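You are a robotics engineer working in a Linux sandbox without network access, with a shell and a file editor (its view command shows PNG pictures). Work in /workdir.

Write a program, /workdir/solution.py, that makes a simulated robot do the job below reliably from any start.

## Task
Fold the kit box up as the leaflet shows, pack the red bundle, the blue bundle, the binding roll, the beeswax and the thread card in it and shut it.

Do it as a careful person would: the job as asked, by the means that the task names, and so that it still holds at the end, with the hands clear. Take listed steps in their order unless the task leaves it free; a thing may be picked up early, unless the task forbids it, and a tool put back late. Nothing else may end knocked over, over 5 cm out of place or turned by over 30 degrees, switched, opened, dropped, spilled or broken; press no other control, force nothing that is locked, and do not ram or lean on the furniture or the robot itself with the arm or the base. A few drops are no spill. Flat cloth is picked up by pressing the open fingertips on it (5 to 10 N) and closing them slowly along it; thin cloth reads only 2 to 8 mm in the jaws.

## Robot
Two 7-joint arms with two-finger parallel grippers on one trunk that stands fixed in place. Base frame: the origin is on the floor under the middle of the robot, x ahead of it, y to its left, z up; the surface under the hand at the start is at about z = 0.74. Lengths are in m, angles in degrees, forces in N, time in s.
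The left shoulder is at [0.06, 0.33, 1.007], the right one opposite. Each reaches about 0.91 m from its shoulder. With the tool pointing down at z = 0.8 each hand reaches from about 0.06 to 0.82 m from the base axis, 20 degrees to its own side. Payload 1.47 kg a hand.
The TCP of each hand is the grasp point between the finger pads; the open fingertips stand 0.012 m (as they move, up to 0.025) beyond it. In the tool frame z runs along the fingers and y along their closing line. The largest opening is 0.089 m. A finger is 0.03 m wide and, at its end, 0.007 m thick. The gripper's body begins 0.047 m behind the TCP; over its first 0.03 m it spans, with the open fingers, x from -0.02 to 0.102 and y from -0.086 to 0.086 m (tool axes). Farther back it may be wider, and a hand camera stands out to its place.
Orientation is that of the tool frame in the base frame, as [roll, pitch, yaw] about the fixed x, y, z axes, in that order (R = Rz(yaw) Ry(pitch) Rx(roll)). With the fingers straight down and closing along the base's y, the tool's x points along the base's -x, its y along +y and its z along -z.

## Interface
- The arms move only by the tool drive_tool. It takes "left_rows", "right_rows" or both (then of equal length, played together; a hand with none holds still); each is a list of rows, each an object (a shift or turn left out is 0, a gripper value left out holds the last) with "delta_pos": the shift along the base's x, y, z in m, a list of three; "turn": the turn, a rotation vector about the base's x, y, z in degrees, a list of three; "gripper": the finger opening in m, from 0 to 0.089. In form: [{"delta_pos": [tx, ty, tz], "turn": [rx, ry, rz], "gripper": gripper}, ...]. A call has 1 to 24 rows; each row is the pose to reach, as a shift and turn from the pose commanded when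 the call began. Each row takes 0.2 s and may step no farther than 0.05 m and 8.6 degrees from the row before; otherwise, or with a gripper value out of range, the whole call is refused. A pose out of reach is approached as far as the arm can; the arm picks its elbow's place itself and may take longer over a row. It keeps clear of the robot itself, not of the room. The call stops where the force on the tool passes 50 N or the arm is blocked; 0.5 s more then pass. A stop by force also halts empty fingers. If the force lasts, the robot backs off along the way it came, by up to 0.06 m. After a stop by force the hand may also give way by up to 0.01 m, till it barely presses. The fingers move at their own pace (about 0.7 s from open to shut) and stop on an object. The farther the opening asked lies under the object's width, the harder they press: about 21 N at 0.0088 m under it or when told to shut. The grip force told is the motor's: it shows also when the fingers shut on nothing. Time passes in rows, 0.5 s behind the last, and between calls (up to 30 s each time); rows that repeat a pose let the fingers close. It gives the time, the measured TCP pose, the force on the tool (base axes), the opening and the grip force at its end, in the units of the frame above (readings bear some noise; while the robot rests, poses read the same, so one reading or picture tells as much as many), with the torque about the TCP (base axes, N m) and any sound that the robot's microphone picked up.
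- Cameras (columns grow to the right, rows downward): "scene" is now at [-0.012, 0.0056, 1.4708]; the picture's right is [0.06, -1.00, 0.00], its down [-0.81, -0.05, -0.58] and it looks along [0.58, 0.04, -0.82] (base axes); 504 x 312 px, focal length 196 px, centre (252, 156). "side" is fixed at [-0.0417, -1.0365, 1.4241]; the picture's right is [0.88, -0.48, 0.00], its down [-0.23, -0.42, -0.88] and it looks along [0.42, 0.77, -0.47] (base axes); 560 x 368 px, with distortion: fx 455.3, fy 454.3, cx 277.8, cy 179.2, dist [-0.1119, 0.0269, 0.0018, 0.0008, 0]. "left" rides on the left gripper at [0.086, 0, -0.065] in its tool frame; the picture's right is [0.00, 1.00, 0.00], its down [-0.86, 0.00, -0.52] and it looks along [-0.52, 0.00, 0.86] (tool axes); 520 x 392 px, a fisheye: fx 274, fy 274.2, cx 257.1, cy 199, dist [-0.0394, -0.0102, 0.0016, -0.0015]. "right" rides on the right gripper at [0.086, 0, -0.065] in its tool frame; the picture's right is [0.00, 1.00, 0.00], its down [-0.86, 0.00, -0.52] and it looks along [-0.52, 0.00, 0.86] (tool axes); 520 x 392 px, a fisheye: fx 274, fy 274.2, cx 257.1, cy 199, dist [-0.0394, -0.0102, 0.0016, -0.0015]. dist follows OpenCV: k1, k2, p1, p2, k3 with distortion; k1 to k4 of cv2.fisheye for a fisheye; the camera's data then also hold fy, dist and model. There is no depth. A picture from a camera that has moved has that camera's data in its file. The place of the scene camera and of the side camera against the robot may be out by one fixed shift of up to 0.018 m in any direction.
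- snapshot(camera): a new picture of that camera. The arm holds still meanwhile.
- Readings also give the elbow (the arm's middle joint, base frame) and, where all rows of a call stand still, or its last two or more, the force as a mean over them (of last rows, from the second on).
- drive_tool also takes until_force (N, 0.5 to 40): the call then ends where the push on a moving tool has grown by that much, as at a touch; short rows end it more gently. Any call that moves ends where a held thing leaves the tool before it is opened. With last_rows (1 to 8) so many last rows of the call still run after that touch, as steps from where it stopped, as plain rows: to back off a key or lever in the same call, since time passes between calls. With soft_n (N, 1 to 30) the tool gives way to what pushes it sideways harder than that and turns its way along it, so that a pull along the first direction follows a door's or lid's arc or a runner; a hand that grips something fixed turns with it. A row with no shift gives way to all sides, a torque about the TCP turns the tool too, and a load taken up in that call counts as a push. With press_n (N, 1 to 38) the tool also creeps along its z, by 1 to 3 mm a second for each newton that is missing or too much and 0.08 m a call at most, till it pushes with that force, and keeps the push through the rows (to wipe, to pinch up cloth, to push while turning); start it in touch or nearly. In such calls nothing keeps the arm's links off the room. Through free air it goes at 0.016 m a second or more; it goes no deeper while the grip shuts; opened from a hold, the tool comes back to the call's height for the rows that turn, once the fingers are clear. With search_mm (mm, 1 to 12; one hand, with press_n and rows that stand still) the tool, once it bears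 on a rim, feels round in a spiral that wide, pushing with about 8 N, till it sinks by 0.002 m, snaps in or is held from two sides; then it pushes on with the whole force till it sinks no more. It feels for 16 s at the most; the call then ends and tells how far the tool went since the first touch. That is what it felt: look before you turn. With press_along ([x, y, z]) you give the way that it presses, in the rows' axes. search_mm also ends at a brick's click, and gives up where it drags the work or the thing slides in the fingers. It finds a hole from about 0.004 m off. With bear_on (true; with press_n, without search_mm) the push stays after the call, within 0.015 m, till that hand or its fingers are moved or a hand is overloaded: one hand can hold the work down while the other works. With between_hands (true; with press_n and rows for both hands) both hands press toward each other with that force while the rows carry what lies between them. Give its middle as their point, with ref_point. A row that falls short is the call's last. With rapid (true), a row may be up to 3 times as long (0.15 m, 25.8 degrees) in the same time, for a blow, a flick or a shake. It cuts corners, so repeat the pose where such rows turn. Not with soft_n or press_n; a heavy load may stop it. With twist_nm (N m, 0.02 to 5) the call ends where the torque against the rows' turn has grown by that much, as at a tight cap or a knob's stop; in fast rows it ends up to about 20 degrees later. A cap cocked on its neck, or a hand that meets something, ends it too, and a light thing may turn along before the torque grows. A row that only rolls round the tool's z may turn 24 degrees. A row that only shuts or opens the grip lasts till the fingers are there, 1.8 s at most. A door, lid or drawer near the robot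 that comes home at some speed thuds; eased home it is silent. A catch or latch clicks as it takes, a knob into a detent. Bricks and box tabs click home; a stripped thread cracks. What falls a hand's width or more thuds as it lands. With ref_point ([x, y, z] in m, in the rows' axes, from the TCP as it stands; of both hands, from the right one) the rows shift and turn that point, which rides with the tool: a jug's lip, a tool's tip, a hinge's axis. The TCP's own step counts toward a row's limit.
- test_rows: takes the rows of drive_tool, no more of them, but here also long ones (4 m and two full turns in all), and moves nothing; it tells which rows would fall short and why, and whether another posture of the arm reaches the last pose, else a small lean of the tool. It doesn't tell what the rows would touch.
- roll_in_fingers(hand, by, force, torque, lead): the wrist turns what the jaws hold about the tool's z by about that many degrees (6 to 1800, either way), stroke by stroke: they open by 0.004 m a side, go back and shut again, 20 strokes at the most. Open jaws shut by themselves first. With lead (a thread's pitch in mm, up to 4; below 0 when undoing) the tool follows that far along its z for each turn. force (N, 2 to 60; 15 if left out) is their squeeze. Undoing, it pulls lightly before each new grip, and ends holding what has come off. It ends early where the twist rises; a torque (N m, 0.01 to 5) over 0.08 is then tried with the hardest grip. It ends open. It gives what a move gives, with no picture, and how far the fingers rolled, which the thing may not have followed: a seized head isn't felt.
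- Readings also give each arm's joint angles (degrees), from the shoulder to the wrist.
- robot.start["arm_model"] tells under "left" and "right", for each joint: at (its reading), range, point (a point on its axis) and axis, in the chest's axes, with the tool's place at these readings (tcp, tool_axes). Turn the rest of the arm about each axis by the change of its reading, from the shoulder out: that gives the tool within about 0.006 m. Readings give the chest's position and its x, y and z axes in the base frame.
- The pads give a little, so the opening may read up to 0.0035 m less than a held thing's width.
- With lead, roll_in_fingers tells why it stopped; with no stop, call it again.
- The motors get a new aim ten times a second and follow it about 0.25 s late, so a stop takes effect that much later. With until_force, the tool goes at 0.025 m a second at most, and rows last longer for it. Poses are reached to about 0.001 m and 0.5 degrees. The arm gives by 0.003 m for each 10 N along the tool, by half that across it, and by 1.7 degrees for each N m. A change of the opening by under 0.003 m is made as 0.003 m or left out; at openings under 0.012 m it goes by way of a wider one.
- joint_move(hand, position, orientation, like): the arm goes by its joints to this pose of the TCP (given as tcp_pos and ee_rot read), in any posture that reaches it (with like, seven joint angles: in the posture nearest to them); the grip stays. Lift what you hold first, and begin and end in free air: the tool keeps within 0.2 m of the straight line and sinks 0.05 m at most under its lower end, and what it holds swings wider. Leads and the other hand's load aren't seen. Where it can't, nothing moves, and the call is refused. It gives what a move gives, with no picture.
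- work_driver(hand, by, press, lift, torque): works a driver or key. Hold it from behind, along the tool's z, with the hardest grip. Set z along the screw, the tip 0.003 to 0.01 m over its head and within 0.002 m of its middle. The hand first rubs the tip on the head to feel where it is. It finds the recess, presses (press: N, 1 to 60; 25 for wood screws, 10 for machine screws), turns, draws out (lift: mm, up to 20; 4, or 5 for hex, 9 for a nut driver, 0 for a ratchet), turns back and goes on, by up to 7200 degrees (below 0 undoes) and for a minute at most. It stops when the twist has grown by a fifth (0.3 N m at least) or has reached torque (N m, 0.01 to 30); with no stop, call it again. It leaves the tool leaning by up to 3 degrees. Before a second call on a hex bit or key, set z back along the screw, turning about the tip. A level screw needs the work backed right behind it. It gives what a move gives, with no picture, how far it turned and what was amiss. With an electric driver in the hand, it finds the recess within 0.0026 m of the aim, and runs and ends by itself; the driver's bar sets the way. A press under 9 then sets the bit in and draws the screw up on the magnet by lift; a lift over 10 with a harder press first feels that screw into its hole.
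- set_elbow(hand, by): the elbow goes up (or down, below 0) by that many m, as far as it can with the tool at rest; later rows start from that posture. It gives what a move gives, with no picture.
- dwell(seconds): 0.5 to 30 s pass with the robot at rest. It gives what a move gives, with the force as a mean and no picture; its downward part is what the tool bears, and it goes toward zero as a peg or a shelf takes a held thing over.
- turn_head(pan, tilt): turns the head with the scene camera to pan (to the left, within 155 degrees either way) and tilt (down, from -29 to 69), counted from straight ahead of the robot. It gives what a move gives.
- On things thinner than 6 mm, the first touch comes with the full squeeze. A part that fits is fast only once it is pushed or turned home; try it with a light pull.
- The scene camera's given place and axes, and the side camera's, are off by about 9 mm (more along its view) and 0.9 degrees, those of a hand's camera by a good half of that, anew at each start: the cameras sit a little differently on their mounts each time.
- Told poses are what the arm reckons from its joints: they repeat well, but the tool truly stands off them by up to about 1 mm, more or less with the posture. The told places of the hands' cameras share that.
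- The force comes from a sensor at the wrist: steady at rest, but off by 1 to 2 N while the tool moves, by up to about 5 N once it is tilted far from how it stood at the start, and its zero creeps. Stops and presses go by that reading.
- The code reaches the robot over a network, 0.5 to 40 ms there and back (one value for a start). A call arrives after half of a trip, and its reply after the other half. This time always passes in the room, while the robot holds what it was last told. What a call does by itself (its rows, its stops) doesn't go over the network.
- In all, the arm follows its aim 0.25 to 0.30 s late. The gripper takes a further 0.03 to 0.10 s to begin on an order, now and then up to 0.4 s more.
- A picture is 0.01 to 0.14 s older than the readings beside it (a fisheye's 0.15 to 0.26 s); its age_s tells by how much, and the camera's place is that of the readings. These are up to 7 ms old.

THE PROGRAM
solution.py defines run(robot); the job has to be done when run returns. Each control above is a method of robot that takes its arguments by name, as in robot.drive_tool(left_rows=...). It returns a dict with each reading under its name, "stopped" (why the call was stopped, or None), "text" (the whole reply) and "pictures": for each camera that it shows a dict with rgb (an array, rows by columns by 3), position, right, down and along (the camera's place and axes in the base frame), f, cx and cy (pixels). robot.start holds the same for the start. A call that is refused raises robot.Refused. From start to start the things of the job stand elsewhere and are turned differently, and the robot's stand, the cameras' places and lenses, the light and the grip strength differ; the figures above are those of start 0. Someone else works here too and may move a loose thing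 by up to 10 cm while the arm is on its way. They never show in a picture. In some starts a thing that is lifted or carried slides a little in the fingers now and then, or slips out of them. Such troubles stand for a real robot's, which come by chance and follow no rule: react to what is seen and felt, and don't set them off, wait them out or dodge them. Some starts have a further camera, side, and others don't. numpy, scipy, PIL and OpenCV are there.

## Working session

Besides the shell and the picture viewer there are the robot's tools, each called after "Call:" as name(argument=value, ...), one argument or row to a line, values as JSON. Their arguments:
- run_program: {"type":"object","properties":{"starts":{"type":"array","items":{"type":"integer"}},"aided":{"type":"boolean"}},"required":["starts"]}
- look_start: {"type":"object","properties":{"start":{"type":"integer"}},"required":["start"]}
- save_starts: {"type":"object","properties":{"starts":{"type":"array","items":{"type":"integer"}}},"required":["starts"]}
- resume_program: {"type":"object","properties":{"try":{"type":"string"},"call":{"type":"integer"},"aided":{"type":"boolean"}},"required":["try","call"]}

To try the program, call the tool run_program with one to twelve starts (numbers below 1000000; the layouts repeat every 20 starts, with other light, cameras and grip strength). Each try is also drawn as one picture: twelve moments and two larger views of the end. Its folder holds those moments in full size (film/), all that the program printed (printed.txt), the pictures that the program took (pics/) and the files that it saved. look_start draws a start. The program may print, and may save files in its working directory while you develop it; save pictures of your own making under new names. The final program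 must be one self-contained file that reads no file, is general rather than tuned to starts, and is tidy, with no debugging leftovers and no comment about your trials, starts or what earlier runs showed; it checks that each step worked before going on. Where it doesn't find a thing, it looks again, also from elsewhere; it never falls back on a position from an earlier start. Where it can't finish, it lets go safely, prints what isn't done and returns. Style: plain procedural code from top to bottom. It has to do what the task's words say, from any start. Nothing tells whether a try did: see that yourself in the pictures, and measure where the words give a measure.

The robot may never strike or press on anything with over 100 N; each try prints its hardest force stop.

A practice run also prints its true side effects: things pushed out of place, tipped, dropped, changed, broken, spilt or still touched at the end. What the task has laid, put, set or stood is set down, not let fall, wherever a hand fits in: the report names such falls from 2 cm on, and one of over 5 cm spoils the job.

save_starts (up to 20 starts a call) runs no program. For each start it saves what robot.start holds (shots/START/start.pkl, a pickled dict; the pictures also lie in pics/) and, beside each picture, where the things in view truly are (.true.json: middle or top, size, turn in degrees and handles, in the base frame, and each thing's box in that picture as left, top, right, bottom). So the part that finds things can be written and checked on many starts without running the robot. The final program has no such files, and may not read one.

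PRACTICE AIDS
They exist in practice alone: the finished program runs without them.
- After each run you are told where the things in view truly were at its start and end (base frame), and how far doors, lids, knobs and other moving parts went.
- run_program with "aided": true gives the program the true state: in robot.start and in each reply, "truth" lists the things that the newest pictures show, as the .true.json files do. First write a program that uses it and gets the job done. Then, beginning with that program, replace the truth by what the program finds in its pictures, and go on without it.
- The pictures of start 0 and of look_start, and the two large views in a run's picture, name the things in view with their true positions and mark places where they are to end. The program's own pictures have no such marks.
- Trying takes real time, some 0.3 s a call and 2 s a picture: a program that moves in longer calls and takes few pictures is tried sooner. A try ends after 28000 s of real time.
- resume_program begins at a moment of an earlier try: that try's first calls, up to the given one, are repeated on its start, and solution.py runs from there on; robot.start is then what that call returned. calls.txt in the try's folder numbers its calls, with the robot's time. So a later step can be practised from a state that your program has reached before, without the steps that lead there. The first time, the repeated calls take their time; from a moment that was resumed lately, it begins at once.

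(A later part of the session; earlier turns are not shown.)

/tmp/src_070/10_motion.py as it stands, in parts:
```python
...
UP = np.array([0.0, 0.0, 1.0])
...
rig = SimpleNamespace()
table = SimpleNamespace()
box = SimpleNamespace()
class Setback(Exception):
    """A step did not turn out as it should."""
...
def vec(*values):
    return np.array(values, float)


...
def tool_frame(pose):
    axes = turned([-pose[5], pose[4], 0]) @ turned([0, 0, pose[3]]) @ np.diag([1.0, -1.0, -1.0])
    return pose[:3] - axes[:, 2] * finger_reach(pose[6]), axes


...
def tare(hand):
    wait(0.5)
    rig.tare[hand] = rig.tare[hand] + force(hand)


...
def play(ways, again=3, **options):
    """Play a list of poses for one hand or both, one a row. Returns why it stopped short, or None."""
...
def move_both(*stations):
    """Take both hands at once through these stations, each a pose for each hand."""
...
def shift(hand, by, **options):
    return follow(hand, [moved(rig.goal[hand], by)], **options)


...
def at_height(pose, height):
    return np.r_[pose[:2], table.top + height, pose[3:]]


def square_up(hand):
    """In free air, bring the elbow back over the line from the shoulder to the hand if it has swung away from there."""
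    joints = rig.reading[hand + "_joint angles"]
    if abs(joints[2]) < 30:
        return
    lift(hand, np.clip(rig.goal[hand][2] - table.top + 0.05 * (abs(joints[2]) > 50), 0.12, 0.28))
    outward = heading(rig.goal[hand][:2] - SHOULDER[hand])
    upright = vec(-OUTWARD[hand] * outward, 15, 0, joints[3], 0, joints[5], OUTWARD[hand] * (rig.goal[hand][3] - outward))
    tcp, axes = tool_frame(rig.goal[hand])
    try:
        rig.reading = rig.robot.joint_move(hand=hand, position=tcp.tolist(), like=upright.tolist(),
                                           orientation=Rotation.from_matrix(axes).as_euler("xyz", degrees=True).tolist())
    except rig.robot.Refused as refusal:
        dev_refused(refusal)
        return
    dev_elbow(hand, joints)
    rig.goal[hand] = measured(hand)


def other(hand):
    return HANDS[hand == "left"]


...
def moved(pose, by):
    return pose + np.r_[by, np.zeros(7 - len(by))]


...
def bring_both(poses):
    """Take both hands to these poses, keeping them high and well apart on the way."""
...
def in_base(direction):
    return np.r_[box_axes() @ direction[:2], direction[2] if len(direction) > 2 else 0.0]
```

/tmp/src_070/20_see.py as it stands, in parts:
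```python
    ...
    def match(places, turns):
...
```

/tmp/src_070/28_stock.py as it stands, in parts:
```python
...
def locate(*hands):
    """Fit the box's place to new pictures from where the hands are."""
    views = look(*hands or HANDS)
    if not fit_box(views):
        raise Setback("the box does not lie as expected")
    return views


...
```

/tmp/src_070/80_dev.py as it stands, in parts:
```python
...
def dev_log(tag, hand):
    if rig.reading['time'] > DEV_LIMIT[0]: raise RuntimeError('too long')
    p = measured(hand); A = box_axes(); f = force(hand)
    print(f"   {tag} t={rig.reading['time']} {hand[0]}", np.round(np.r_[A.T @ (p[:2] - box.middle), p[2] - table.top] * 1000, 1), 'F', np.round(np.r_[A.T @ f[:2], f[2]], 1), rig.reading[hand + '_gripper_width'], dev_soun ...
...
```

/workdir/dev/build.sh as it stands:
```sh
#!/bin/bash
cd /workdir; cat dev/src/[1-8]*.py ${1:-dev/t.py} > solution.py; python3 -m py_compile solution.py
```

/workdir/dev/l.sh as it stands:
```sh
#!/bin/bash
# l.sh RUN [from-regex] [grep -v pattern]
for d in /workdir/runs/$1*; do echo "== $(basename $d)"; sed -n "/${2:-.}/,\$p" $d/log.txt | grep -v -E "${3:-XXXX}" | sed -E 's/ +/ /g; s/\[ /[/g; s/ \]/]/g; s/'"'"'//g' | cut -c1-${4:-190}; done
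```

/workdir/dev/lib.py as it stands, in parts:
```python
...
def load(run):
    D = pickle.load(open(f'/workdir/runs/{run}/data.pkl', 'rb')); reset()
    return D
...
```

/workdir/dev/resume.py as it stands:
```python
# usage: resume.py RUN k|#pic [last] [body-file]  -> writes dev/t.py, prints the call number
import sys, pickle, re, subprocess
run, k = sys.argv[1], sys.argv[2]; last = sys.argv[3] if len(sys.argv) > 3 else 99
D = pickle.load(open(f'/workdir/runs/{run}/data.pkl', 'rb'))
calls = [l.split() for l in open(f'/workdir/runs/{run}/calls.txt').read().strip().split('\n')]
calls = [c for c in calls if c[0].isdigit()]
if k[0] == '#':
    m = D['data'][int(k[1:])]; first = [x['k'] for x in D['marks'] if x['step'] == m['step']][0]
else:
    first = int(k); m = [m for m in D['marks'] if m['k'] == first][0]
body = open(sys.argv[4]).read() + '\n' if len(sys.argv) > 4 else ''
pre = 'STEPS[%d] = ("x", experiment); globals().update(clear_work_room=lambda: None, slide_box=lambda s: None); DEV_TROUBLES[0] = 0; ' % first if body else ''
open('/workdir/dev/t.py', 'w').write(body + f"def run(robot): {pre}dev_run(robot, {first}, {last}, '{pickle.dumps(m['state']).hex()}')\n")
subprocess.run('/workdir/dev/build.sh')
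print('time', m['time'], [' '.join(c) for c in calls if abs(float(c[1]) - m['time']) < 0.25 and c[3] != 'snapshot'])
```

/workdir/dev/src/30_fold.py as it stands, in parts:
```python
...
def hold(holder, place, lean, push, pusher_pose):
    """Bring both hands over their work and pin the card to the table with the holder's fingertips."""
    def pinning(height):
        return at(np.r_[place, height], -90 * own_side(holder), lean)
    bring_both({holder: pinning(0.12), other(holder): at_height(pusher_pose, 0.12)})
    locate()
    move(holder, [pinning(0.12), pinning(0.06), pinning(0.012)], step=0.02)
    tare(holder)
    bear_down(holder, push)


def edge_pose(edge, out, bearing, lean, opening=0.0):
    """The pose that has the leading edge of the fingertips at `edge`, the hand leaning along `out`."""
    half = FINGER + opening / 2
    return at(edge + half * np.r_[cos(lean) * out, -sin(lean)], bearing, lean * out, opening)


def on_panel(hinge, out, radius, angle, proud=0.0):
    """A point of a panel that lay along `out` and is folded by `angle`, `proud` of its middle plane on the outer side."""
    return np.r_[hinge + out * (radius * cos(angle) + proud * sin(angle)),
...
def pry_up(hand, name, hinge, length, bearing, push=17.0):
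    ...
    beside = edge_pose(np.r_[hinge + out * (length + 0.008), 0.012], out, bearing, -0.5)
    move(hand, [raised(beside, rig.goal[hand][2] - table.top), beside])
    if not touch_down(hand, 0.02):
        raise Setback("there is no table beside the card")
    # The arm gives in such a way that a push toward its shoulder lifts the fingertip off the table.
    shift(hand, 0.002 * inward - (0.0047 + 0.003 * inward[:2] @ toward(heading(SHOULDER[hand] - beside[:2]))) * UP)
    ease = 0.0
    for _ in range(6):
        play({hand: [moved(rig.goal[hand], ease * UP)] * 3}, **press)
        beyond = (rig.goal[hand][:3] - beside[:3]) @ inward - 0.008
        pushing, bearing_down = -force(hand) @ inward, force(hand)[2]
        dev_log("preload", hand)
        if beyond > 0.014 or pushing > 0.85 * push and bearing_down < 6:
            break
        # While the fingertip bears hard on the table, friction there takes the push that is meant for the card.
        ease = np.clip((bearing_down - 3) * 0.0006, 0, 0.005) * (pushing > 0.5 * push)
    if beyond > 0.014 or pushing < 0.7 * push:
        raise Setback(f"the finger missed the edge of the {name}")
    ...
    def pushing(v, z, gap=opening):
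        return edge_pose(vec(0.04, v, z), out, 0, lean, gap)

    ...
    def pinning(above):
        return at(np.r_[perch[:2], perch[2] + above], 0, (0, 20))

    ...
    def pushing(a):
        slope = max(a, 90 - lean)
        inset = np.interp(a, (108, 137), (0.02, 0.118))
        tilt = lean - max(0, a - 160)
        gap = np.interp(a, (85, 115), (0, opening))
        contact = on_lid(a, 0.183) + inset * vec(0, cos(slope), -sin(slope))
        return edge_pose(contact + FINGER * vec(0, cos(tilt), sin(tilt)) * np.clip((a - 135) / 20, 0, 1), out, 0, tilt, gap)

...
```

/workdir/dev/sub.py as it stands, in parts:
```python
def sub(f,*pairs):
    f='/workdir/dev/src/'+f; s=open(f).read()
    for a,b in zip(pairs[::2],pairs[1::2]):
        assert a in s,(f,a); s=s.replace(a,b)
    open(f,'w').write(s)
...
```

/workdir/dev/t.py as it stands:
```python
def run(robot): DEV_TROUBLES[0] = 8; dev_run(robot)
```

```bash
cd /workdir && python3 - <<'E'
import pickle, numpy as np
np.set_printoptions(precision=3, suppress=True, linewidth=220)
for run,spans in (('070_start316',((505,510),(580,585),(660,664))),('053_start80',((769,776),(846,853))),('066_start216',((103,108),))):
    D=pickle.load(open(f'runs/{run}/data.pkl','rb'))
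    print(run, 'edge', D['marks'][-1]['state']['table']['edge'])
    for j in D.get('joints',[]):
        if any(a<j[0]<b for a,b in spans): print(j[0], 'R', np.round(j[3][:7],1), j[3][7:10], j[3][10:])
D=pickle.load(open('runs/070_start304/data.pkl','rb')); print(D['marks'][-1]['state']['table'])
S=pickle.load(open('shots/0/start.pkl','rb'))
for j in S['arm_model']['right']['joints'] if 'joints' in S['arm_model']['right'] else S['arm_model']['right']: print(j)
E
dev/l.sh 066_start216 '^1 ' 'spot' 200 | sed -n '1,/^2 /p' | head -30; dev/l.sh 053_start80 '^7 ' 'spot' 200 | sed -n '1,/^8 /p' | head -40
```

```text
070_start316 edge 0.23600000000000013
506.3 R [  7.3 -11.1  37.5 168.2  19.   22.2 -64.8] [ 0.041 -0.3    1.303] [ 0.268 -0.156  0.764]
507.3 R [  7.3 -11.   37.5 168.1  18.9  22.1 -64.8] [ 0.041 -0.3    1.303] [ 0.269 -0.156  0.764]
508.0 R [  6.8 -10.6  37.6 167.8  18.2  22.1 -64.5] [ 0.043 -0.3    1.303] [ 0.27  -0.156  0.764]
509.3 R [  5.4  -9.4  37.3 166.6  16.3  22.5 -64.4] [ 0.05  -0.299  1.303] [ 0.278 -0.155  0.764]
582.0 R [ -2.9 -11.3  47.5 167.   23.   22.6 -68.1] [ 0.039 -0.29   1.301] [ 0.276 -0.157  0.764]
582.9 R [ -2.8 -11.3  47.5 167.   23.   22.6 -68.1] [ 0.039 -0.29   1.301] [ 0.275 -0.156  0.764]
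583.6 R [ -3.3 -11.   47.7 166.7  22.3  22.7 -67.8] [ 0.041 -0.29   1.301] [ 0.276 -0.156  0.764]
584.5 R [ -4.3 -10.3  47.7 166.2  21.   22.5 -67.4] [ 0.045 -0.29   1.302] [ 0.281 -0.155  0.764]
661.1 R [ 28.1  -8.7  12.8 167.9   5.5  21.1 -54.7] [ 0.06  -0.317  1.304] [ 0.273 -0.155  0.764]
662.0 R [ 28.2  -8.8  12.8 167.9   5.5  21.1 -54.7] [ 0.06  -0.317  1.304] [ 0.272 -0.154  0.764]
662.7 R [ 28.   -8.3  12.6 167.5   5.4  21.1 -55. ] [ 0.062 -0.316  1.304] [ 0.275 -0.154  0.764]
663.8 R [ 27.3  -7.2  12.1 166.3   5.   21.5 -56. ] [ 0.068 -0.314  1.304] [ 0.282 -0.154  0.764]
053_start80 edge 0.30000000000000016
769.3 R [  8.  -21.3  23.3 151.1  11.3  48.9 -68.3] [-0.004 -0.318  1.297] [ 0.345 -0.155  0.885]
770.7 R [  3.3  -2.7  29.3 157.5   3.5  25.7 -62.1] [ 0.091 -0.303  1.302] [ 0.337 -0.156  0.776]
773.0 R [  2.9   0.   29.1 157.8   0.6  22.8 -60. ] [ 0.105 -0.302  1.3  ] [ 0.337 -0.157  0.764]
773.7 R [  2.8   0.2  29.2 157.6   0.6  23.  -60.3] [ 0.106 -0.302  1.3  ] [ 0.337 -0.157  0.764]
774.8 R [  2.5   1.2  28.9 156.5  -0.4  23.4 -60.1] [ 0.111 -0.302  1.299] [ 0.342 -0.155  0.764]
846.2 R [ -5.1 -24.9  36.6 151.2  18.9  50.7 -73.5] [-0.022 -0.291  1.291] [ 0.343 -0.156  0.885]
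847.6 R [-10.6  -3.7  44.  157.9   6.8  25.6 -63.6] [ 0.085 -0.298  1.302] [ 0.334 -0.156  0.776]
849.9 R [-11.7  -0.4  44.  158.1   1.8  22.8 -60.1] [ 0.102 -0.302  1.3  ] [ 0.335 -0.157  0.764]
850.7 R [-12.    0.1  43.9 157.7   1.1  23.2 -59.9] [ 0.105 -0.302  1.3  ] [ 0.336 -0.157  0.764]
851.8 R [-12.1   0.8  43.7 156.9   0.5  23.8 -59.9] [ 0.109 -0.303  1.299] [ 0.339 -0.156  0.764]
066_start216 edge 0.24000000000000013
103.1 R [ 47.6  21.    0.1 136.7 -38.   -0.2  -3.9] [ 0.164 -0.216  1.262] [0.364 0.076 0.769]
103.9 R [ 47.6  21.1   0.1 136.6 -38.1  -0.2  -3.9] [ 0.164 -0.216  1.262] [0.364 0.076 0.769]
105.0 R [ 47.6  21.    0.1 136.6 -38.1  -0.2  -3.9] [ 0.164 -0.216  1.262] [0.365 0.076 0.769]
106.2 R [ 47.6  21.    0.2 136.7 -38.   -0.2  -3.9] [ 0.164 -0.216  1.262] [0.364 0.076 0.769]
107.2 R [ 46.9  20.7   1.1 136.7 -37.7   0.5  -4.4] [ 0.164 -0.218  1.263] [0.364 0.076 0.77 ]
{'top': np.float64(0.7396014273423701), 'edge': np.float64(0.23600000000000013), 'leaflet': namespace(place=array([0.702, 0.24 ]), turn=6.0), 'back': np.float64(0.9080000000000007), 'right': np.float64(-0.5479999999999996), 'left': np.float64(0.8160000000000016)}
at
range
point
axis
slides
tcp
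tool_axes
== 066_start216
1 the far side t=33.4 real=57
 gripped t=48.5 l [142.5 291.6 4.7] F [-0.1 -0. -0.2] 0.0481 
 set t=58.7 l [151.4 328.2 1.] F [0.1 -0.3 0.6] 0.0481 
 fit#12 213/0 0.50px at [0.351 0.048] 5.3 err [0.6 -1.9] -0.7 
 !! 79.6 stopped in row 2 (right hand): the held thing left the tool; the commanded pose is now the measured []
 fit#14 249/0 0.50px at [0.399 0.093] -0.5 err [0.7 -1.3] -0.5 
 fit#16 250/0 0.77px at [0.398 0.093] -0.6 err [0.1 -0.9] -0.6 
 preload t=105.0 l [146.7 -5. 0.3] F [4.5 0.7 9.3] 0.0 
 preload t=106.2 l [145.3 -5. 0.3] F [13.9 -1.5 4.4] 0.0 
 !! 107.2 stopped in row 3 (right hand): the force on the tool passed its limit at 50 N (the readings are from []
 preload t=107.2 l [144.7 -3.8 0.2] F [16. -1.4 2.4] 0.0 
 lifted t=109.3 l [97. -4.5 21.2] F [0.1 0.1 0.1] 0.0 
the far side: the finger slipped off the far side
 at [<lambda>:1585, fold_side:1206, fold_up:1195, pry_up:1162] 109.3
 fit#20 394/0 0.50px at [0.393 0.095] 0.1 err [0.8 -1.2] -0.9 fs=15(0) 
 fit#24 710/0 0.51px at [0.392 0.095] 0.2 err [0.2 -1.] -0.8 fs=5(0) 
 fit#26 244/0 0.55px at [0.392 0.095] 0.4 err [-0.3 -1.4] -0.6 
 !! 157.8 stopped in row 6 (left hand): the held thing left the tool; the commanded pose is now the measured o []
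 !! 159.7 stopped in row 2 (left hand): the held thing left the tool; the commanded pose is now the measured o []
 fit#28 277/0 0.26px at [0.414 0.084] -0.3 err [1.4 -2.1] -0.3 fs=-2(0) 
 fit#30 275/0 0.50px at [0.413 0.084] -0.2 err [0.3 -1.6] -0.2 
 preload t=183.3 l [147.3 -3.8 0.2] F [5.1 0.3 8.] 0.0 
 preload t=184.5 l [145.8 -3.8 0.3] F [14.3 -1.4 3.4] 0.0 
 preload t=185.7 l [145.4 -3.5 0.3] F [17.2 -1.6 1.7] 0.0 
 lifted t=187.8 l [139.9 -1.8 18.7] F [15.3 -0.5 0.1] 0.0 
 pried t=190.2 l [116.1 -2.3 43.8] F [8.3 2. 6.2] 0.0 
 overfolded t=207.3 l [65.7 -5. 25.3] F [2.4 0.9 8.8] 0.0 
 true {far back ear: -12.0, far front ear: -12.1, far side: 140.3} BOX [-1. 5.]
 fit#34 659/1 0.49px at [0.414 0.083] 0.3 err [2.5 -1.6] -0.7 fs=84(83) ffe=-1(-1) fbe=-2(-1) {far back ear: -0.7, far front ear: -0.7, far side: 82.8}
== 053_start80
7 the near wing t=752.6 real=1259
 fit#87 261/2 1.02px at [0.472 0.087] 1.3 err [0.7 -0.3] 0.3 
 !! 773.0 stopped in row 1 (right hand): the force on the tool passed its limit at 50 N (the readings are from []
 preload t=774.8 r [-135.1 -239.1 0.1] F [-10.8 -2.9 19.] 0.0 
 preload t=776.0 r [-125.9 -240. 0.1] F [-3.8 -0.1 3.3] 0.0 
 preload t=777.1 r [-115.5 -239.9 0.2] F [-5.6 -0.7 4.3] 0.0 
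the near wing: the finger missed the edge of the near wing
 at [<lambda>:1440, fold_wing:1137, fold_up:1121, pry_up:1082] 777.1
 fit#91 306/8 0.82px at [0.491 0.087] 4.2 err [3.4 1.3] -0.8 fw=90(89) fs=95(89) fw=88(86) 
 fit#95 757/6 0.76px at [0.49 0.086] 4.5 err [1.9 0.2] -0.5 fw=87(89) fs=93(89) fw=88(86) 
 fit#97 232/1 0.51px at [0.491 0.086] 4.6 err [2.5 0.1] -0.4 
 !! 828.0 stopped in row 2 (left hand): the held thing left the tool; the commanded pose is now the measured o []
 fit#99 272/1 0.52px at [0.474 0.085] 0.3 err [2.1 -0.] -0.7 fw=88(89) fs=94(89) fw=88(86) 
 fit#101 248/2 1.23px at [0.472 0.085] 0.5 err [0.1 -0.3] -0.5 
 !! 849.9 stopped in row 1 (right hand): the force on the tool passed its limit at 50 N (the readings are from []
 !! 851.8 stopped in row 3 (right hand): the force on the tool passed its limit at 50 N (the readings are from []
 preload t=851.8 r [-136.2 -239.4 0.3] F [-12.1 -6. 25.6] 0.0 
 preload t=853.0 r [-119.9 -239.7 4.6] F [-0. 0.1 0.1] 0.0 
 preload t=854.1 r [-101.7 -239.6 5.1] F [0.1 -0.1 0.] 0.0 
the near wing: the finger missed the edge of the near wing
 at [<lambda>:1440, fold_wing:1137, fold_up:1121, pry_up:1082] 854.1
 fit#105 362/16 0.74px at [0.48 0.082] 0.9 err [2.2 1.2] -0.1 fw=90(89) fs=94(89) fw=88(86) nw=42(0) 
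 fit#109 788/6 0.76px at [0.479 0.081] 1.0 err [1.3 0.1] 0.0 fw=87(89) fs=94(89) fw=88(86) 
 fit#111 231/1 0.50px at [0.48 0.081] 1.1 err [1.7 0.1] 0.1 
 !! 906.8 stopped in row 2 (left hand): the held thing left the tool; the commanded pose is now the measured o []
 fit#113 271/2 0.52px at [0.475 0.085] -0.1 err [1.7 -0.8] -0.1 fw=88(89) fs=94(89) fw=87(86) 
 fit#115 252/1 1.21px at [0.473 0.085] 0.1 err [-0. -0.6] 0.1 
 preload t=931.0 r [-133.3 -238.8 0.1] F [-8.9 -1.1 15.4] 0.0 
 preload t=932.1 r [-129.5 -239.6 0.1] F [-8.6 1.7 5.3] 0.0 
 preload t=933.2 r [-127.8 -240. 0.1] F [-13.9 1.3 5.6] 0.0 
 preload t=934.4 r [-126.2 -240.5 0.3] F [-15.1 -0.1 4.5] 0.0 
 lifted t=936.5 r [-124.4 -242.1 15.4] F [-15.8 -0.7 -0.1] 0.0 
 pried t=938.9 r [-97.5 -240.1 38.7] F [-0. -0. -0.1] 0.0 
 overfolded t=955.9 r [-63.4 -240. 14.5] F [-2. -0.2 5.] 0.0 
 true {near wing: 150.9} 
 fit#119 745/8 0.99px at [0.474 0.087] 0.5 err [1.6 -0.3] -0.5 fw=87(89) fs=94(89) fw=89(86) 
 fit#121 275/3 1.02px at [0.473 0.087] 0.6 err [0.7 -0.2] -0.4 {near wing: 89.4}
 overfolded t=1003.9 r [-62.6 -240.4 9.6] F [-1.5 -0.6 5.4] 0.0 
 true {near wing: 163.7} 
```

```bash
cd /workdir && python3 - <<'E'
import pickle, numpy as np, glob, re
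np.set_printoptions(precision=1, suppress=True, linewidth=220)
rows=[]
for d in sorted(glob.glob('runs/0[5-7]*')):
    try: D=pickle.load(open(d+'/data.pkl','rb'))
    except Exception: continue
    J={j[0]:j for j in D.get('joints',[])}
    L=open(d+'/log.txt').read().split('\n'); step=''; prev=''
    for i,l in enumerate(L):
        if re.match(r'\d+ ',l): step=' '.join(l.split()[1:4])
        m=re.match(r'\s+preload t=([\d.]+) (\w)',l)
        if m and 'preload' not in prev and float(m[1]) in J:
            j=J[float(m[1])][2 if m[2]=='l' else 3]
            k=i
            while 'preload' in L[k] or '!!' in L[k]: k+=1
            bad='50N' if any('limit' in x for x in L[i-2:k]) else ''
            res='ok' if 'pried' in L[k+1] else 'FAIL'
            rows.append((step[:14],d[5:],m[2],np.round(j[:7]),bad,res,k-i))
        if '!!' not in l: prev=l
for r in sorted(rows,key=lambda r:(r[0],abs(r[3][2]))):
    if 'near wing' in r[0] or r[4] or r[5]!='ok': print(*r)
import collections
print(collections.Counter((r[0],r[5]) for r in rows))
E
```

```text
the far side 066_start216 l [ 25.  30.   2. 113.  -3.  36. -62.] 50N FAIL 4
the far side 066_start200 l [ 21.  41.   4.  94.  -4.  44. -63.]  FAIL 2
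the far wing 053_start96 r [  1.  28.  20. 116. -16.  38. -62.]  FAIL 2
the near side 070_start311 r [ 51.  24.   6. 122.  -4.  34. -31.]  FAIL 5
the near side 066_start200 r [ 50.  24.   7. 123.  -4.  34. -32.]  FAIL 5
the near side 070_start303 r [ 51.  24.   7. 123.  -4.  34. -30.]  FAIL 4
the near wing 053_start84 r [ 30.  -3.   4. 161.   2.  22. -59.]  ok 6
the near wing 053_start96 r [ 31.  -8.   9. 167.   5.  22. -55.]  ok 5
the near wing 070_start304 r [ 24.  -3.  11. 162.   3.  22. -58.]  ok 5
the near wing 070_start316 r [ 27.  -7.  12. 166.   5.  22. -56.]  ok 4
the near wing 053_start80 r [ 17.   1.  15. 157.   1.  23. -59.]  ok 4
the near wing 053_start93 r [  9.  11.  16. 143.  -6.  27. -60.]  ok 5
the near wing 053_start91 r [ 14.   1.  18. 157.   0.  23. -61.]  ok 5
the near wing 053_start95 r [  9.   5.  19. 152.  -3.  24. -61.]  ok 5
the near wing 053_start81 l [  6.   8.  20. 147.  -6.  26. -60.]  ok 5
the near wing 053_start83 r [ 10.   0.  22. 158.   0.  23. -60.]  ok 5
the near wing 053_start86 r [ 10.   1.  22. 157.   0.  23. -59.]  ok 5
the near wing 066_start208 r [ -4.  11.  24. 144. -10.  27. -64.]  ok 4
the near wing 053_start87 r [  5.   4.  25. 154.  -3.  24. -58.]  ok 6
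the near wing 066_start202 r [ -3.  12.  25. 143. -10.  27. -63.]  ok 5
the near wing 053_start94 r [  1.   4.  26. 153.  -4.  24. -60.]  ok 4
the near wing 066_start205 r [ -3.  11.  26. 144. -10.  27. -60.]  ok 4
the near wing 066_start212 l [  2.   4.  26. 153.  -3.  24. -60.]  ok 5
the near wing 066_start219 r [ -2.  11.  26. 144. -10.  27. -58.]  ok 4
the near wing 070_start305 r [ -3.  11.  26. 145. -10.  27. -59.]  ok 4
the near wing 070_start313 r [ -3.  11.  26. 144. -10.  27. -62.]  ok 5
the near wing 066_start217 r [ -0.   4.  27. 153.  -3.  24. -63.]  ok 4
the near wing 070_start303 r [ -1.   2.  28. 155.  -2.  24. -64.]  ok 5
the near wing 070_start311 r [ -1.   3.  28. 154.  -3.  24. -64.]  ok 5
the near wing 053_start80 r [  2.   1.  29. 156.  -0.  23. -60.] 50N FAIL 3
the near wing 066_start214 r [ -2.   5.  29. 152.  -5.  25. -62.]  ok 5
the near wing 070_start317 r [ -2.   4.  29. 154.  -4.  24. -62.]  ok 4
the near wing 053_start90 r [ -4.   8.  30. 149.  -8.  25. -58.]  ok 5
the near wing 066_start201 l [ -3.   4.  30. 153.  -4.  24. -61.]  ok 4
the near wing 070_start310 r [ -3.   4.  30. 154.  -4.  24. -62.]  ok 4
the near wing 070_start312 l [ -3.   4.  30. 154.  -4.  24. -62.]  ok 5
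the near wing 070_start315 r [ -4.   6.  30. 151.  -6.  25. -61.]  ok 4
the near wing 066_start218 r [ -4.   2.  31. 156.  -2.  24. -65.]  ok 4
the near wing 070_start307 r [ -5.   4.  31. 153.  -5.  24. -62.]  ok 4
the near wing 066_start200 r [ -3.   1.  32. 157.  -1.  23. -62.]  ok 4
the near wing 066_start209 r [ -4.   1.  32. 157.  -0.  23. -64.]  ok 5
the near wing 070_start306 r [ -4.   2.  32. 156.  -1.  23. -64.]  ok 4
the near wing 070_start304 r [  2.  -4.  33. 162.   6.  22. -62.] 50N FAIL 3
the near wing 066_start216 r [  5. -10.  36. 168.  18.  22. -66.]  ok 4
the near wing 070_start316 r [  5.  -9.  37. 167.  16.  22. -64.] 50N FAIL 3
the near wing 053_start80 r [-12.   1.  44. 157.   0.  24. -60.] 50N FAIL 3
the near wing 070_start316 r [ -4. -10.  48. 166.  21.  22. -67.] 50N FAIL 3
the near wing 070_start304 r [-12.  -6.  51. 163.  13.  22. -64.] 50N FAIL 3
Counter({('the far wing', 'ok'): 37, ('the far side', 'ok'): 36, ('the near side', 'ok'): 36, ('the front wall', 'ok'): 36, ('the near wing', 'ok'): 36, ('the near wing', 'FAIL'): 6, ('the near side', 'FAIL'): 3, ('the flap t=101', 'ok'): 2, ('the far side', 'FAIL'): 2, ('the flap t=626', 'ok'): 2, ('the flap t=645', 'ok'): 2, ('the flap t=760', 'ok'): 1, ('the flap t=701', 'ok'): 1, ('the flap t=821', 'ok'): 1, ('the flap t=753', 'ok'): 1, ('the flap t=673', 'ok'): 1, ('the flap t=648', 'ok'): 1, ('the flap t=734', 'ok'): 1, ('the flap t=714', 'ok'): 1, ('the flap t=764', 'ok'): 1, ('the far wing', 'FAIL'): 1, ('the flap t=690', 'ok'): 1, ('the flap t=800', 'ok'): 1, ('the flap t=632', 'ok'): 1, ('the flap t=534', 'ok'): 1, ('the flap t=620', 'ok'): 1, ('the flap t=637', 'ok'): 1, ('the flap t=699', 'ok'): 1, ('the flap t=628', 'ok'): 1, ('the flap t=659', 'ok'): 1, ('the flap t=680', 'ok'): 1, ('the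 flap t=660', 'ok'): 1, ('the flap t=615', 'ok'): 1, ('the flap t=655', 'ok'): 1, ('the flap t=938', 'ok'): 1, ('the flap t=675', 'ok'): 1, ('the flap t=570', 'ok'): 1, ('the flap t=684', 'ok'): 1, ('the flap t=650', 'ok'): 1, ('the flap t=596', 'ok'): 1, ('the flap t=703', 'ok'): 1, ('the flap t=654', 'ok'): 1})
```

```bash
cd /workdir && for f in runs/0[5-7]*/log.txt; do grep -B1 -A2 "pinned" $f | grep -v "^--" | sed -E 's/ +/ /g' | awk -v n=$(basename $(dirname $f)) '/fit#/{e=$0; sub(/.*err/,"",e); w=$2} /pinned/{p=$0; sub(/.*t=[0-9.]+/,"",p)} /shut t=/{s=$0; sub(/.*t=[0-9.]+/,"",s)} /true|slid/{t=$0; if (t ~ /BOX/) sub(/.*BOX/,"BOX",t); else if (t !~ /slid/) t=""; print n, w, substr(e,1,18), "|", p, "|", t}' ; done | cut -c1-170
```

```text
050_start68   |  | 
050_start68   |  l [ 1. 88.4 51.7] F [-4.8 1.8 12.1] 0.0  | 
052_start72 507/1  [ 3.1 -1.4] 0.9  |  r [ 1.2 93.8 49.7] F [-3.2 1.9 10.9] 0.0  | 
053_start80 567/11  [2.3 2.3] -0.1  |  l [ 2.9 93.9 48.8] F [-3.4 1.9 11.5] 0.0  | 
053_start81 548/5  [ 4. -0.2] 0.3  |  r [ 2. 93.9 49.8] F [-2.9 2.2 11. ] 0.0  | 
053_start83 577/2  [2.4 0.6] -0.5  |  l [ 1.4 93.6 49.8] F [-2.9 1.9 11.6] 0.0  | 
053_start84 535/2  [ 1.8 -0.6] 0.2  |  l [ 2.2 93.4 50.3] F [-2.8 1.6 11.5] 0.0  | 
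053_start86 522/0  [-3.2 0.4] 0.9  |  l [ 0.7 94.1 50.7] F [-3.9 1.7 12.1] 0.0  | 
053_start87 518/0  [0.4 0.3] -0.3  |  l [ 1.6 93.6 50. ] F [-2.3 1.9 11.1] 0.0  | 
053_start90 591/1  [ 2.8 -0.5] -0.9  |  l [ 1.8 93.4 50.2] F [-2.3 1.6 8.9] 0.0  | 
053_start91 638/1  [1.4 1.1] -0.1  |  l [ 2.6 95.5 48.4] F [-3.1 2.6 11.2] 0.0  | 
053_start93 483/0  [0.8 0.9] -0.5  |  l [ 1.3 93.7 49.8] F [-3.5 2. 11.6] 0.0  | 
053_start94 458/3  [1. 2.2] -0.8  |  l [ 0.9 92.9 49.7] F [-3.9 1.2 11.5] 0.0  | 
053_start95 426/1  [1.8 0.8] -0.2  |  l [ 1.2 93.5 49.8] F [-4.1 1.6 11.6] 0.0  | 
053_start96 522/3  [2.6 0.7] -0.7  |  l [ 1.2 94.1 49.8] F [-3.5 2.2 12.1] 0.0  | 
055_start94 455/2  [0.7 3. ] -0.7 {' |  l [ 1.8 93.4 48.3] F [-2.9 1.9 11.2] 0.0  | BOX [ 0. -4.]
057_start94 459/2  [0.6 2.9] -0.7 {' |  l [ 0.9 93. 49.1] F [-4. 1.4 11.7] 0.0  | BOX [ 0. -4.]
058_start94 459/2  [0.6 2.9] -0.7 {' |  l [ 1.7 93.5 48.4] F [-2.5 1.6 11.3] 0.0  | BOX [ 0. -4.]
061_start80 521/0  [0.3 0.9] -0.4  |  l [ 1.3 93.4 49.9] F [-3.9 1.5 12.3] 0.0  | 
066_start200 566/0  [-0.4 0.6] 0.3  |  l [ 1.8 93.8 49.9] F [-2.8 2.2 11.2] 0.0  | 
066_start201 440/0  [-1.1 -0.1] 0.1  |  r [ 1. 93.7 50.1] F [-4.1 1.7 11.6] 0.0  | 
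066_start202 656/2  [ 0.3 -0.6] -0.1  |  l [ 2.7 94.3 50.3] F [-2.7 2.9 11.1] 0.0  | 
066_start205 383/0  [ 1. -0.8] -0.3  |  l [ 1.6 94.1 50.9] F [-3.7 2.5 11.6] 0.0  | 
066_start208 553/0  [-0.7 1.1] 0.3  |  l [ 0.7 93.2 50.2] F [-3.9 2.3 11.4] 0.0  | 
066_start209 578/0  [0.2 1.4] 0.1  |  l [ 0.8 93. 49.9] F [-3.7 1.7 11.4] 0.0  | 
066_start212 585/0  [ 1.2 -1.8] 0.1  |  r [ 1.2 93. 50.2] F [-3.7 1.5 11.6] 0.0  | 
066_start214 470/0  [0. 1.1] -0.2  |  l [ 1.3 93.1 49.8] F [-3.9 1.4 11.5] 0.0  | 
066_start216 466/1  [ 0.3 -0.9] 0.2  |  l [ 1.7 94.3 50.6] F [-3.5 2.6 11.5] 0.0  | 
066_start217 581/0  [ 0.8 -0.4] -0.5  |  l [ 2. 94.4 50. ] F [-3.5 3. 10.7] 0.0  | 
066_start218 414/0  [ 0.3 -0.9] 0.2  |  l [ 0.8 93.5 50. ] F [-3.6 1.5 11.6] 0.0  | 
066_start219 462/0  [ 0.6 -0. ] 0.1  |  l [ 1.5 93.9 50. ] F [-3. 2.3 10.9] 0.0  | 
067_start205 380/0  [ 0.7 -1.1] -0.2  |  l [ 1.8 93.4 50.7] F [-3.8 1.8 11.7] 0.0  | 
068_start205 360/0  [ 0.7 -1.8] -0.2  |  l [ 1.9 94.1 50. ] F [-3. 2. 11.5] 0.0  | 
070_start303 624/0  [ 0.5 -1.2] -0.2  |  l [ 1.1 94.9 49.9] F [-3.8 2.4 11.7] 0.0  | 
070_start304 408/6  [0.8 2.2] -1.0  |  l [ 1.6 90.9 37.2] F [-2.1 1.8 8.1] 0.0  | shutting the lid: the fingers slid off the front wall
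070_start304 415/30  [0.9 4.6] -0.5  |  l [ 1.2 91.7 37.6] F [-2.4 1.1 8. ] 0.0  | shutting the lid: the fingers slid off the front wall
070_start304 419/32  [1. 4.4] -1.0  |  l [ 1.2 91.1 36.8] F [-2.6 1.3 7.4] 0.0  | shutting the lid: the fingers slid off the front wall
070_start305 578/0  [1.4 0.3] -0.7  |  l [ 1.5 93.9 50. ] F [-3.5 2.1 11.7] 0.0  | 
070_start306 512/0  [-1.8 -0.8] 1.0  |  l [ 1.3 93.7 50.5] F [-3.7 1.9 11.5] 0.0  | 
070_start307 508/1  [ 0.1 -0.3] -0.4  |  l [ 1.8 94. 50.2] F [-3.5 2.3 11.2] 0.0  | 
070_start310 474/0  [0.6 0.1] 0.1  |  l [ 1.3 93.6 50.2] F [-3.7 2.1 11.2] 0.0  | 
070_start311 516/0  [-0.1 0.9] 0.6  |  l [ 1.9 94. 50.2] F [-2.8 1.9 8.5] 0.0  | 
070_start312 500/5  [-0.2 -0.6] 0.5  |  r [ 2. 93.5 50. ] F [-2.7 2.1 11.2] 0.0  | 
070_start313 569/0  [-3.2 1.7] 0.5  |  l [ 1.3 92.7 50. ] F [-3.6 1.8 11.4] 0.0  | BOX [ 3. -2.]
070_start315 407/0  [-0. -0.7] 0.2  |  l [ 2.3 93.8 50. ] F [-3. 2.2 11.4] 0.0  | 
070_start316 604/5  [-0.5 0.4] -0.2  |  l [-0.1 94. 50.5] F [-4.1 1.1 12. ] 0.0  | 
070_start317 469/0  [0.4 1.1] 0.3  |  l [ 2.8 95.2 48.6] F [-2.6 2.7 10.8] 0.0  | 
```

```bash
cd /workdir && cat dev/sub.py && python3 - <<'E'
exec(open('dev/sub.py').read())
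sub('10_motion.py',
'''def square_up(hand):
    """In free air, bring the elbow back over the line from the shoulder to the hand if it has swung away from there."""
    joints = rig.reading[hand + "_joint angles"]
    if abs(joints[2]) < 30:''',
'''def square_up(hand, slack=30):
    """In free air, bring the elbow back over the line from the shoulder to the hand if it has swung away from there."""
    joints = rig.reading[hand + "_joint angles"]
    if abs(joints[2]) < slack:''')
sub('30_fold.py',
'''    bring_both({holder: pinning(0.12), other(holder): at_height(pusher_pose, 0.12)})
    locate()
''',
'''    bring_both({holder: pinning(0.12), other(holder): at_height(pusher_pose, 0.12)})
    square_up(other(holder), 15)
    locate()
''',
'''        play({hand: [moved(rig.goal[hand], ease * UP)] * 3}, **press)
        beyond''',
'''        why = play({hand: [moved(rig.goal[hand], ease * UP)] * 3}, **press)
        if why:
            raise Setback(f"the push on the {name} was cut short ({why})")
        beyond''',
'''    def pinning(height):
        return edge_pose(vec(0, 0.09, height), -out, 0, 30)

    def bring_over_by_edge():
        def behind():
            return moved(pushing(20), in_base(out) * 0.02)
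        bring_both({tucker: pinning(0.16), hand: at_height(behind(), 0.25)})
        locate()
        move_both({tucker: pinning(0.066), hand: behind()})
        tare(tucker)
        play({tucker: [rig.goal[tucker]] * 10}, press_n=15, press_along=in_base(vec(0, -0.15, -1)).tolist(), bear_on=True)
        dev_log('pinned', tucker)
        if rig.goal[tucker][2] < table.top + 0.04:
            shift(tucker, -0.05 * tool_frame(rig.goal[tucker])[1][:, 2])
            raise Setback("the fingers slid off the front wall")
        box.headroom, box.guesses = 0.28, guesses
''',
'''    def pin_front_wall():
        """Hold the box down by its front wall, with the other hand ready behind the lid."""
        def behind():
            return moved(pushing(20), in_base(out) * 0.02)
        for v in (0.087, 0.083):
            bring_both({tucker: edge_pose(vec(0, v, 0.16), -out, 0, 30), hand: at_height(behind(), 0.25)})
            locate()
            move_both({tucker: edge_pose(vec(0, v, 0.066), -out, 0, 30), hand: behind()})
            tare(tucker)
            play({tucker: [rig.goal[tucker]] * 10}, press_n=15, press_along=in_base(vec(0, -0.15, -1)).tolist(), bear_on=True)
            dev_log('pinned', tucker)
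            if rig.goal[tucker][2] > table.top + 0.043:
                return
            shift(tucker, -0.05 * tool_frame(rig.goal[tucker])[1][:, 2])
        raise Setback("the fingers slid off the front wall")

    def bring_over_by_edge():
        pin_front_wall()
        box.headroom, box.guesses = 0.28, guesses
''')
E
python3 dev/resume.py 070_start304 7 7
```

```text
def sub(f,*pairs):
    f='/workdir/dev/src/'+f; s=open(f).read()
    for a,b in zip(pairs[::2],pairs[1::2]):
        assert a in s,(f,a); s=s.replace(a,b)
    open(f,'w').write(s)
def cut(f,a,b,new=''):
    f='/workdir/dev/src/'+f; s=open(f).read(); i=s.index(a); j=s.index(b,i) if b else len(s); open(f,'w').write(s[:i]+new+s[j:])
time 688.2 ['460 688.2 s dwell']
```

Call:
resume_program(
  try="070_start304",
  call=460,
  aided=true,
)

```text
start 304: the program ran to its end; ended at 754 s after 42 calls; force stops 0; side effects: none; picture: runs/071_start304/film.png
truly, at the start (base frame, m): kit box middle [0.366, 0.139, 0.741], turned 167.0 degrees; red bundle middle [0.416, 0.407, 0.749], turned 90.0 degrees; kit box inside top [0.365, 0.138, 0.743], turned 167.0 degrees; blue bundle middle [0.382, 0.614, 0.749], turned -32.0 degrees; binding roll middle [0.591, -0.324, 0.75], turned 148.0 degrees; beeswax middle [0.458, -0.312, 0.749], turned 80.0 degrees; thread card middle [0.604, -0.141, 0.748], turned 168.0 degrees; kit box left back ear middle [0.45, -0.005, 0.741], turned to 0.0 degrees (shut 90.0, open 0.0); kit box left lid wing middle [0.413, -0.118, 0.741], turned to 0.0 degrees (shut 90.0, open 0.0); kit box front wall middle [0.394, 0.257, 0.741], turned to -0.0 degrees (shut 90.0, open 0.0); kit box wall top middle [0.4, 0.283, 0.741], turned to -0.0 degrees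 (shut 90.0, open 0.0); kit box inner wall middle [0.406, 0.309, 0.741], turned to 0.0 degrees (shut 90.0, open 0.0); kit box back wall middle [0.338, 0.022, 0.741], turned to -0.0 degrees (shut 90.0, open 0.0); kit box lid middle [0.311, -0.091, 0.741], turned to 0.0 degrees (shut 90.0, open 0.0); kit box left front ear middle [0.506, 0.231, 0.741], turned to -0.0 degrees (shut 90.0, open 0.0); kit box right front ear middle [0.282, 0.285, 0.741], turned to -0.0 degrees (shut 90.0, open 0.0)
truly, at the end (base frame, m): kit box middle [0.443, 0.08, 0.742], turned -178.0 degrees; red bundle middle [0.416, 0.407, 0.749], turned 90.0 degrees; kit box inside top [0.443, 0.078, 0.743], turned -178.0 degrees; blue bundle middle [0.382, 0.614, 0.749], turned -32.0 degrees; binding roll middle [0.592, -0.364, 0.75], turned 144.0 degrees; beeswax middle [0.445, -0.363, 0.749], turned 55.0 degrees; thread card middle [0.662, -0.142, 0.748], turned 108.0 degrees; kit box left side middle [0.535, 0.084, 0.766], turned to 89.2 degrees (shut 90.0, open 0.0); kit box wall top middle [0.439, 0.173, 0.79], turned to 87.4 degrees (shut 90.0, open 0.0); kit box left front ear middle [0.502, 0.176, 0.766], turned to 89.6 degrees (shut 90.0, open 0.0); kit box left back ear middle [0.512, -0.012, 0.766], turned to 87.4 degrees (shut 90.0, open 0.0); kit box lid flap middle [0.457, -0.267, 0.742], turned to 0.1 degrees (shut 90.0, open 0.0); kit box inner wall middle [0.44, 0.17, 0.766], turned to 91.7 degrees (shut 90.0, open 0.0); kit box front wall middle [0.439, 0.177, 0.766], turned to 89.4 degrees (shut 90.0, open 0.0); kit box left lid wing middle [0.541, -0.156, 0.76], turned to 86.2 degrees (shut 90.0, open 0.0); kit box lid middle [0.453, -0.156, 0.741], turned to 0.0 degrees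 (shut 90.0, open 0.0)
truly, parts that move: kit box left back ear turns from 90 (shut) to 0 (open) degrees: 0 at the start, -12.9 to 150.8 on the way, 87.4 at the end; kit box left lid wing turns from 90 (shut) to 0 (open) degrees: 0 at the start, 0 to 145.8 on the way, 86.2 at the end; kit box front wall turns from 90 (shut) to 0 (open) degrees: -0 at the start, -0 to 90.6 on the way, 89.4 at the end; kit box wall top turns from 90 (shut) to 0 (open) degrees: -0 at the start, -0.1 to 88.8 on the way, 87.4 at the end; kit box inner wall turns from 90 (shut) to 0 (open) degrees: 0 at the start, 0 to 124.3 on the way, 91.7 at the end; kit box back wall turns from 90 (shut) to 0 (open) degrees: -0 at the start, -0.6 to -0 on the way, -0 at the end; kit box lid turns from 90 (shut) to 0 (open) degrees: 0 at the start, 0 to 0.1 on the way, 0 at the end; kit box left front ear turns from 90 (shut) to 0 (open) degrees: -0 at the start, -12.9 to 152.7 on the way, 89.6 at the end
```

```bash
cd /workdir && dev/l.sh 071 . spot 200; python3 - <<'E'
import pickle, numpy as np
np.set_printoptions(precision=3, suppress=True, linewidth=220)
D=pickle.load(open('/workdir/runs/071_start304/data.pkl','rb'))
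for j in D['joints'][:16]: print(j[0], 'R', np.round(j[3][:7],1), j[3][10:])
E
python3 dev/resume.py 070_start304 16
```

```text
== 071_start304
7 the near wing t=688.2 real=0
 fit#1 216/9 0.50px at [0.444 0.08] 1.4 err [1.4 0.8] -0.6 {far wing: 86.2, far back ear: 87.4, near back ear: 88.7, far side: 89.2, near side: 89.2}
 preload t=712.1 r [-130.1 -239.6 0.] F [-5.8 0.1 7.] 0.0 
 preload t=713.3 r [-129.6 -239.6 0.2] F [-14.4 0.7 11.5] 0.0 
 preload t=714.4 r [-127.4 -241.1 0.] F [-10.9 0.7 0.9] 0.0 
 preload t=715.7 r [-126.1 -241.4 0.1] F [-14.3 -0.6 3.2] 0.0 
 preload t=716.8 r [-125. -241.8 0.4] F [-14.6 -0.3 1.8] 0.0 
 lifted t=719.0 r [-125.6 -242.8 14.] F [-15.2 -2. -1.] 0.0 
 pried t=721.3 r [-98.8 -239.9 38.9] F [-0. -0.2 -0.2] 0.0 
 overfolded t=738.3 r [-64.1 -240.1 13.6] F [-1.6 -0.4 4.7] 0.0 
 true {near wing: 152.5} BOX [-2. -4.]
 fit#5 717/0 0.51px at [0.443 0.081] 2.2 err [-0.1 1.2] 0.2 fw=88(86) nw=92(152) {wall top: 87.4, near front ear: 89.6, inner wall: 91.7, far front ear: 89.6, front wall: 89.4}
end 753.7 real=109
692.8 R [ -0.9 -37.8  11.9 163.3   8.9  54.3 -88.2] [ 0.318 -0.282  0.885]
694.2 R [  6.2 -28.3  27.  155.4  16.   51.5 -71.2] [ 0.318 -0.162  0.885]
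698.8 R [ 32.7 -25.9   0.3 156.2   0.1  49.7 -59.1] [ 0.317 -0.164  0.884]
701.3 R [ 32.7 -25.9   0.3 156.2   0.1  49.7 -59.1] [ 0.317 -0.163  0.884]
702.9 R [ 32.7 -25.9   0.3 156.2   0.1  49.7 -59.1] [ 0.317 -0.163  0.884]
704.4 R [ 32.7 -25.9   0.3 156.2   0.1  49.7 -59.1] [ 0.317 -0.163  0.884]
706.6 R [ 32.9  -7.2   0.6 163.    1.2  24.5 -59. ] [ 0.311 -0.163  0.777]
709.3 R [ 32.9  -4.1   0.7 163.    1.2  21.4 -59. ] [ 0.311 -0.163  0.764]
710.3 R [ 32.9  -4.2   0.8 163.1   1.2  21.4 -58.9] [ 0.31  -0.163  0.764]
711.0 R [ 32.7  -3.8   0.7 162.6   1.1  21.6 -59. ] [ 0.312 -0.163  0.764]
712.1 R [ 32.3  -2.5   0.2 161.    1.4  22.3 -60.3] [ 0.321 -0.163  0.764]
713.3 R [ 32.2  -2.2   0.2 160.5   1.9  22.9 -60.8] [ 0.321 -0.163  0.764]
714.4 R [ 32.   -2.    0.  160.2   1.7  23.2 -61.1] [ 0.324 -0.164  0.764]
715.7 R [ 31.8  -1.7  -0.1 159.7   2.   23.6 -61.6] [ 0.325 -0.165  0.764]
716.8 R [ 31.8  -1.6  -0.2 159.6   1.9  23.7 -61.6] [ 0.326 -0.165  0.765]
719.0 R [ 31.4  -3.9  -0.4 158.3   1.2  27.7 -61.4] [ 0.331 -0.166  0.778]
time 1282.0 ['873 1282.0 s dwell']
```

Call:
resume_program(
  try="070_start304",
  call=873,
  aided=true,
)

```text
start 304: the program ran to its end; ended at 1403 s after 81 calls; force stops 2, the hardest at 50 N; side effects: none; picture: runs/072_start304/film.png
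truly, at the start (base frame, m): kit box middle [0.366, 0.139, 0.741], turned 167.0 degrees; red bundle middle [0.416, 0.407, 0.749], turned 90.0 degrees; kit box inside top [0.365, 0.138, 0.743], turned 167.0 degrees; blue bundle middle [0.382, 0.614, 0.749], turned -32.0 degrees; binding roll middle [0.591, -0.324, 0.75], turned 148.0 degrees; beeswax middle [0.458, -0.312, 0.749], turned 80.0 degrees; thread card middle [0.604, -0.141, 0.748], turned 168.0 degrees; kit box left back ear middle [0.45, -0.005, 0.741], turned to 0.0 degrees (shut 90.0, open 0.0); kit box left lid wing middle [0.413, -0.118, 0.741], turned to 0.0 degrees (shut 90.0, open 0.0); kit box front wall middle [0.394, 0.257, 0.741], turned to -0.0 degrees (shut 90.0, open 0.0); kit box wall top middle [0.4, 0.283, 0.741], turned to -0.0 degrees (shut 90.0, open 0.0); kit box inner wall middle [0.406, 0.309, 0.741], turned to 0.0 degrees (shut 90.0, open 0.0); kit box back wall middle [0.338, 0.022, 0.741], turned to -0.0 degrees (shut 90.0, open 0.0); kit box lid middle [0.311, -0.091, 0.741], turned to 0.0 degrees (shut 90.0, open 0.0); kit box left front ear middle [0.506, 0.231, 0.741], turned to -0.0 degrees (shut 90.0, open 0.0); kit box right front ear middle [0.282, 0.285, 0.741], turned to -0.0 degrees (shut 90.0, open 0.0)
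truly, at the end (base frame, m): kit box middle [0.443, 0.091, 0.741], turned -179.0 degrees; red bundle middle [0.488, 0.049, 0.752], turned 90.0 degrees; kit box inside top [0.443, 0.089, 0.743], turned -179.0 degrees; blue bundle middle [0.413, 0.083, 0.752], turned 1.0 degrees; binding roll middle [0.403, 0.03, 0.753], turned -126.0 degrees; beeswax middle [0.402, 0.142, 0.752], turned 150.0 degrees; thread card middle [0.485, 0.134, 0.751], turned -179.0 degrees; kit box lid middle [0.443, 0.084, 0.79], turned to 92.4 degrees (shut 90.0, open 0.0); kit box left lid wing middle [0.531, 0.088, 0.771], turned to 87.7 degrees (shut 90.0, open 0.0); kit box wall top middle [0.442, 0.185, 0.79], turned to 87.2 degrees (shut 90.0, open 0.0); kit box left side middle [0.535, 0.092, 0.766], turned to 89.2 degrees (shut 90.0, open 0.0); kit box lid flap middle [0.442, 0.176, 0.77], turned to 87.2 degrees (shut 90.0, open 0.0); kit box left back ear middle [0.509, -0.002, 0.766], turned to 89.4 degrees (shut 90.0, open 0.0); kit box inner wall middle [0.442, 0.181, 0.766], turned to 91.9 degrees (shut 90.0, open 0.0); kit box back wall middle [0.444, -0.007, 0.766], turned to 87.5 degrees (shut 90.0, open 0.0); kit box front wall middle [0.442, 0.188, 0.766], turned to 89.4 degrees (shut 90.0, open 0.0)
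truly, parts that move: kit box left back ear turns from 90 (shut) to 0 (open) degrees: 0 at the start, 0 to 90 on the way, 89.4 at the end; kit box left lid wing turns from 90 (shut) to 0 (open) degrees: 0 at the start, 0 to 87.7 on the way, 87.7 at the end; kit box front wall turns from 90 (shut) to 0 (open) degrees: -0 at the start, -0 to 90.5 on the way, 89.4 at the end; kit box wall top turns from 90 (shut) to 0 (open) degrees: -0 at the start, -0 to 87.4 on the way, 87.2 at the end; kit box inner wall turns from 90 (shut) to 0 (open) degrees: 0 at the start, 0 to 91.9 on the way, 91.9 at the end; kit box back wall turns from 90 (shut) to 0 (open) degrees: -0 at the start, -0.1 to 90.5 on the way, 87.5 at the end; kit box lid turns from 90 (shut) to 0 (open) degrees: 0 at the start, -3 to 92.4 on the way, 92.4 at the end; kit box left front ear turns from 90 (shut) to 0 (open) degrees: -0 at the start, -0 to 90.5 on the way, 89.6 at the end
```

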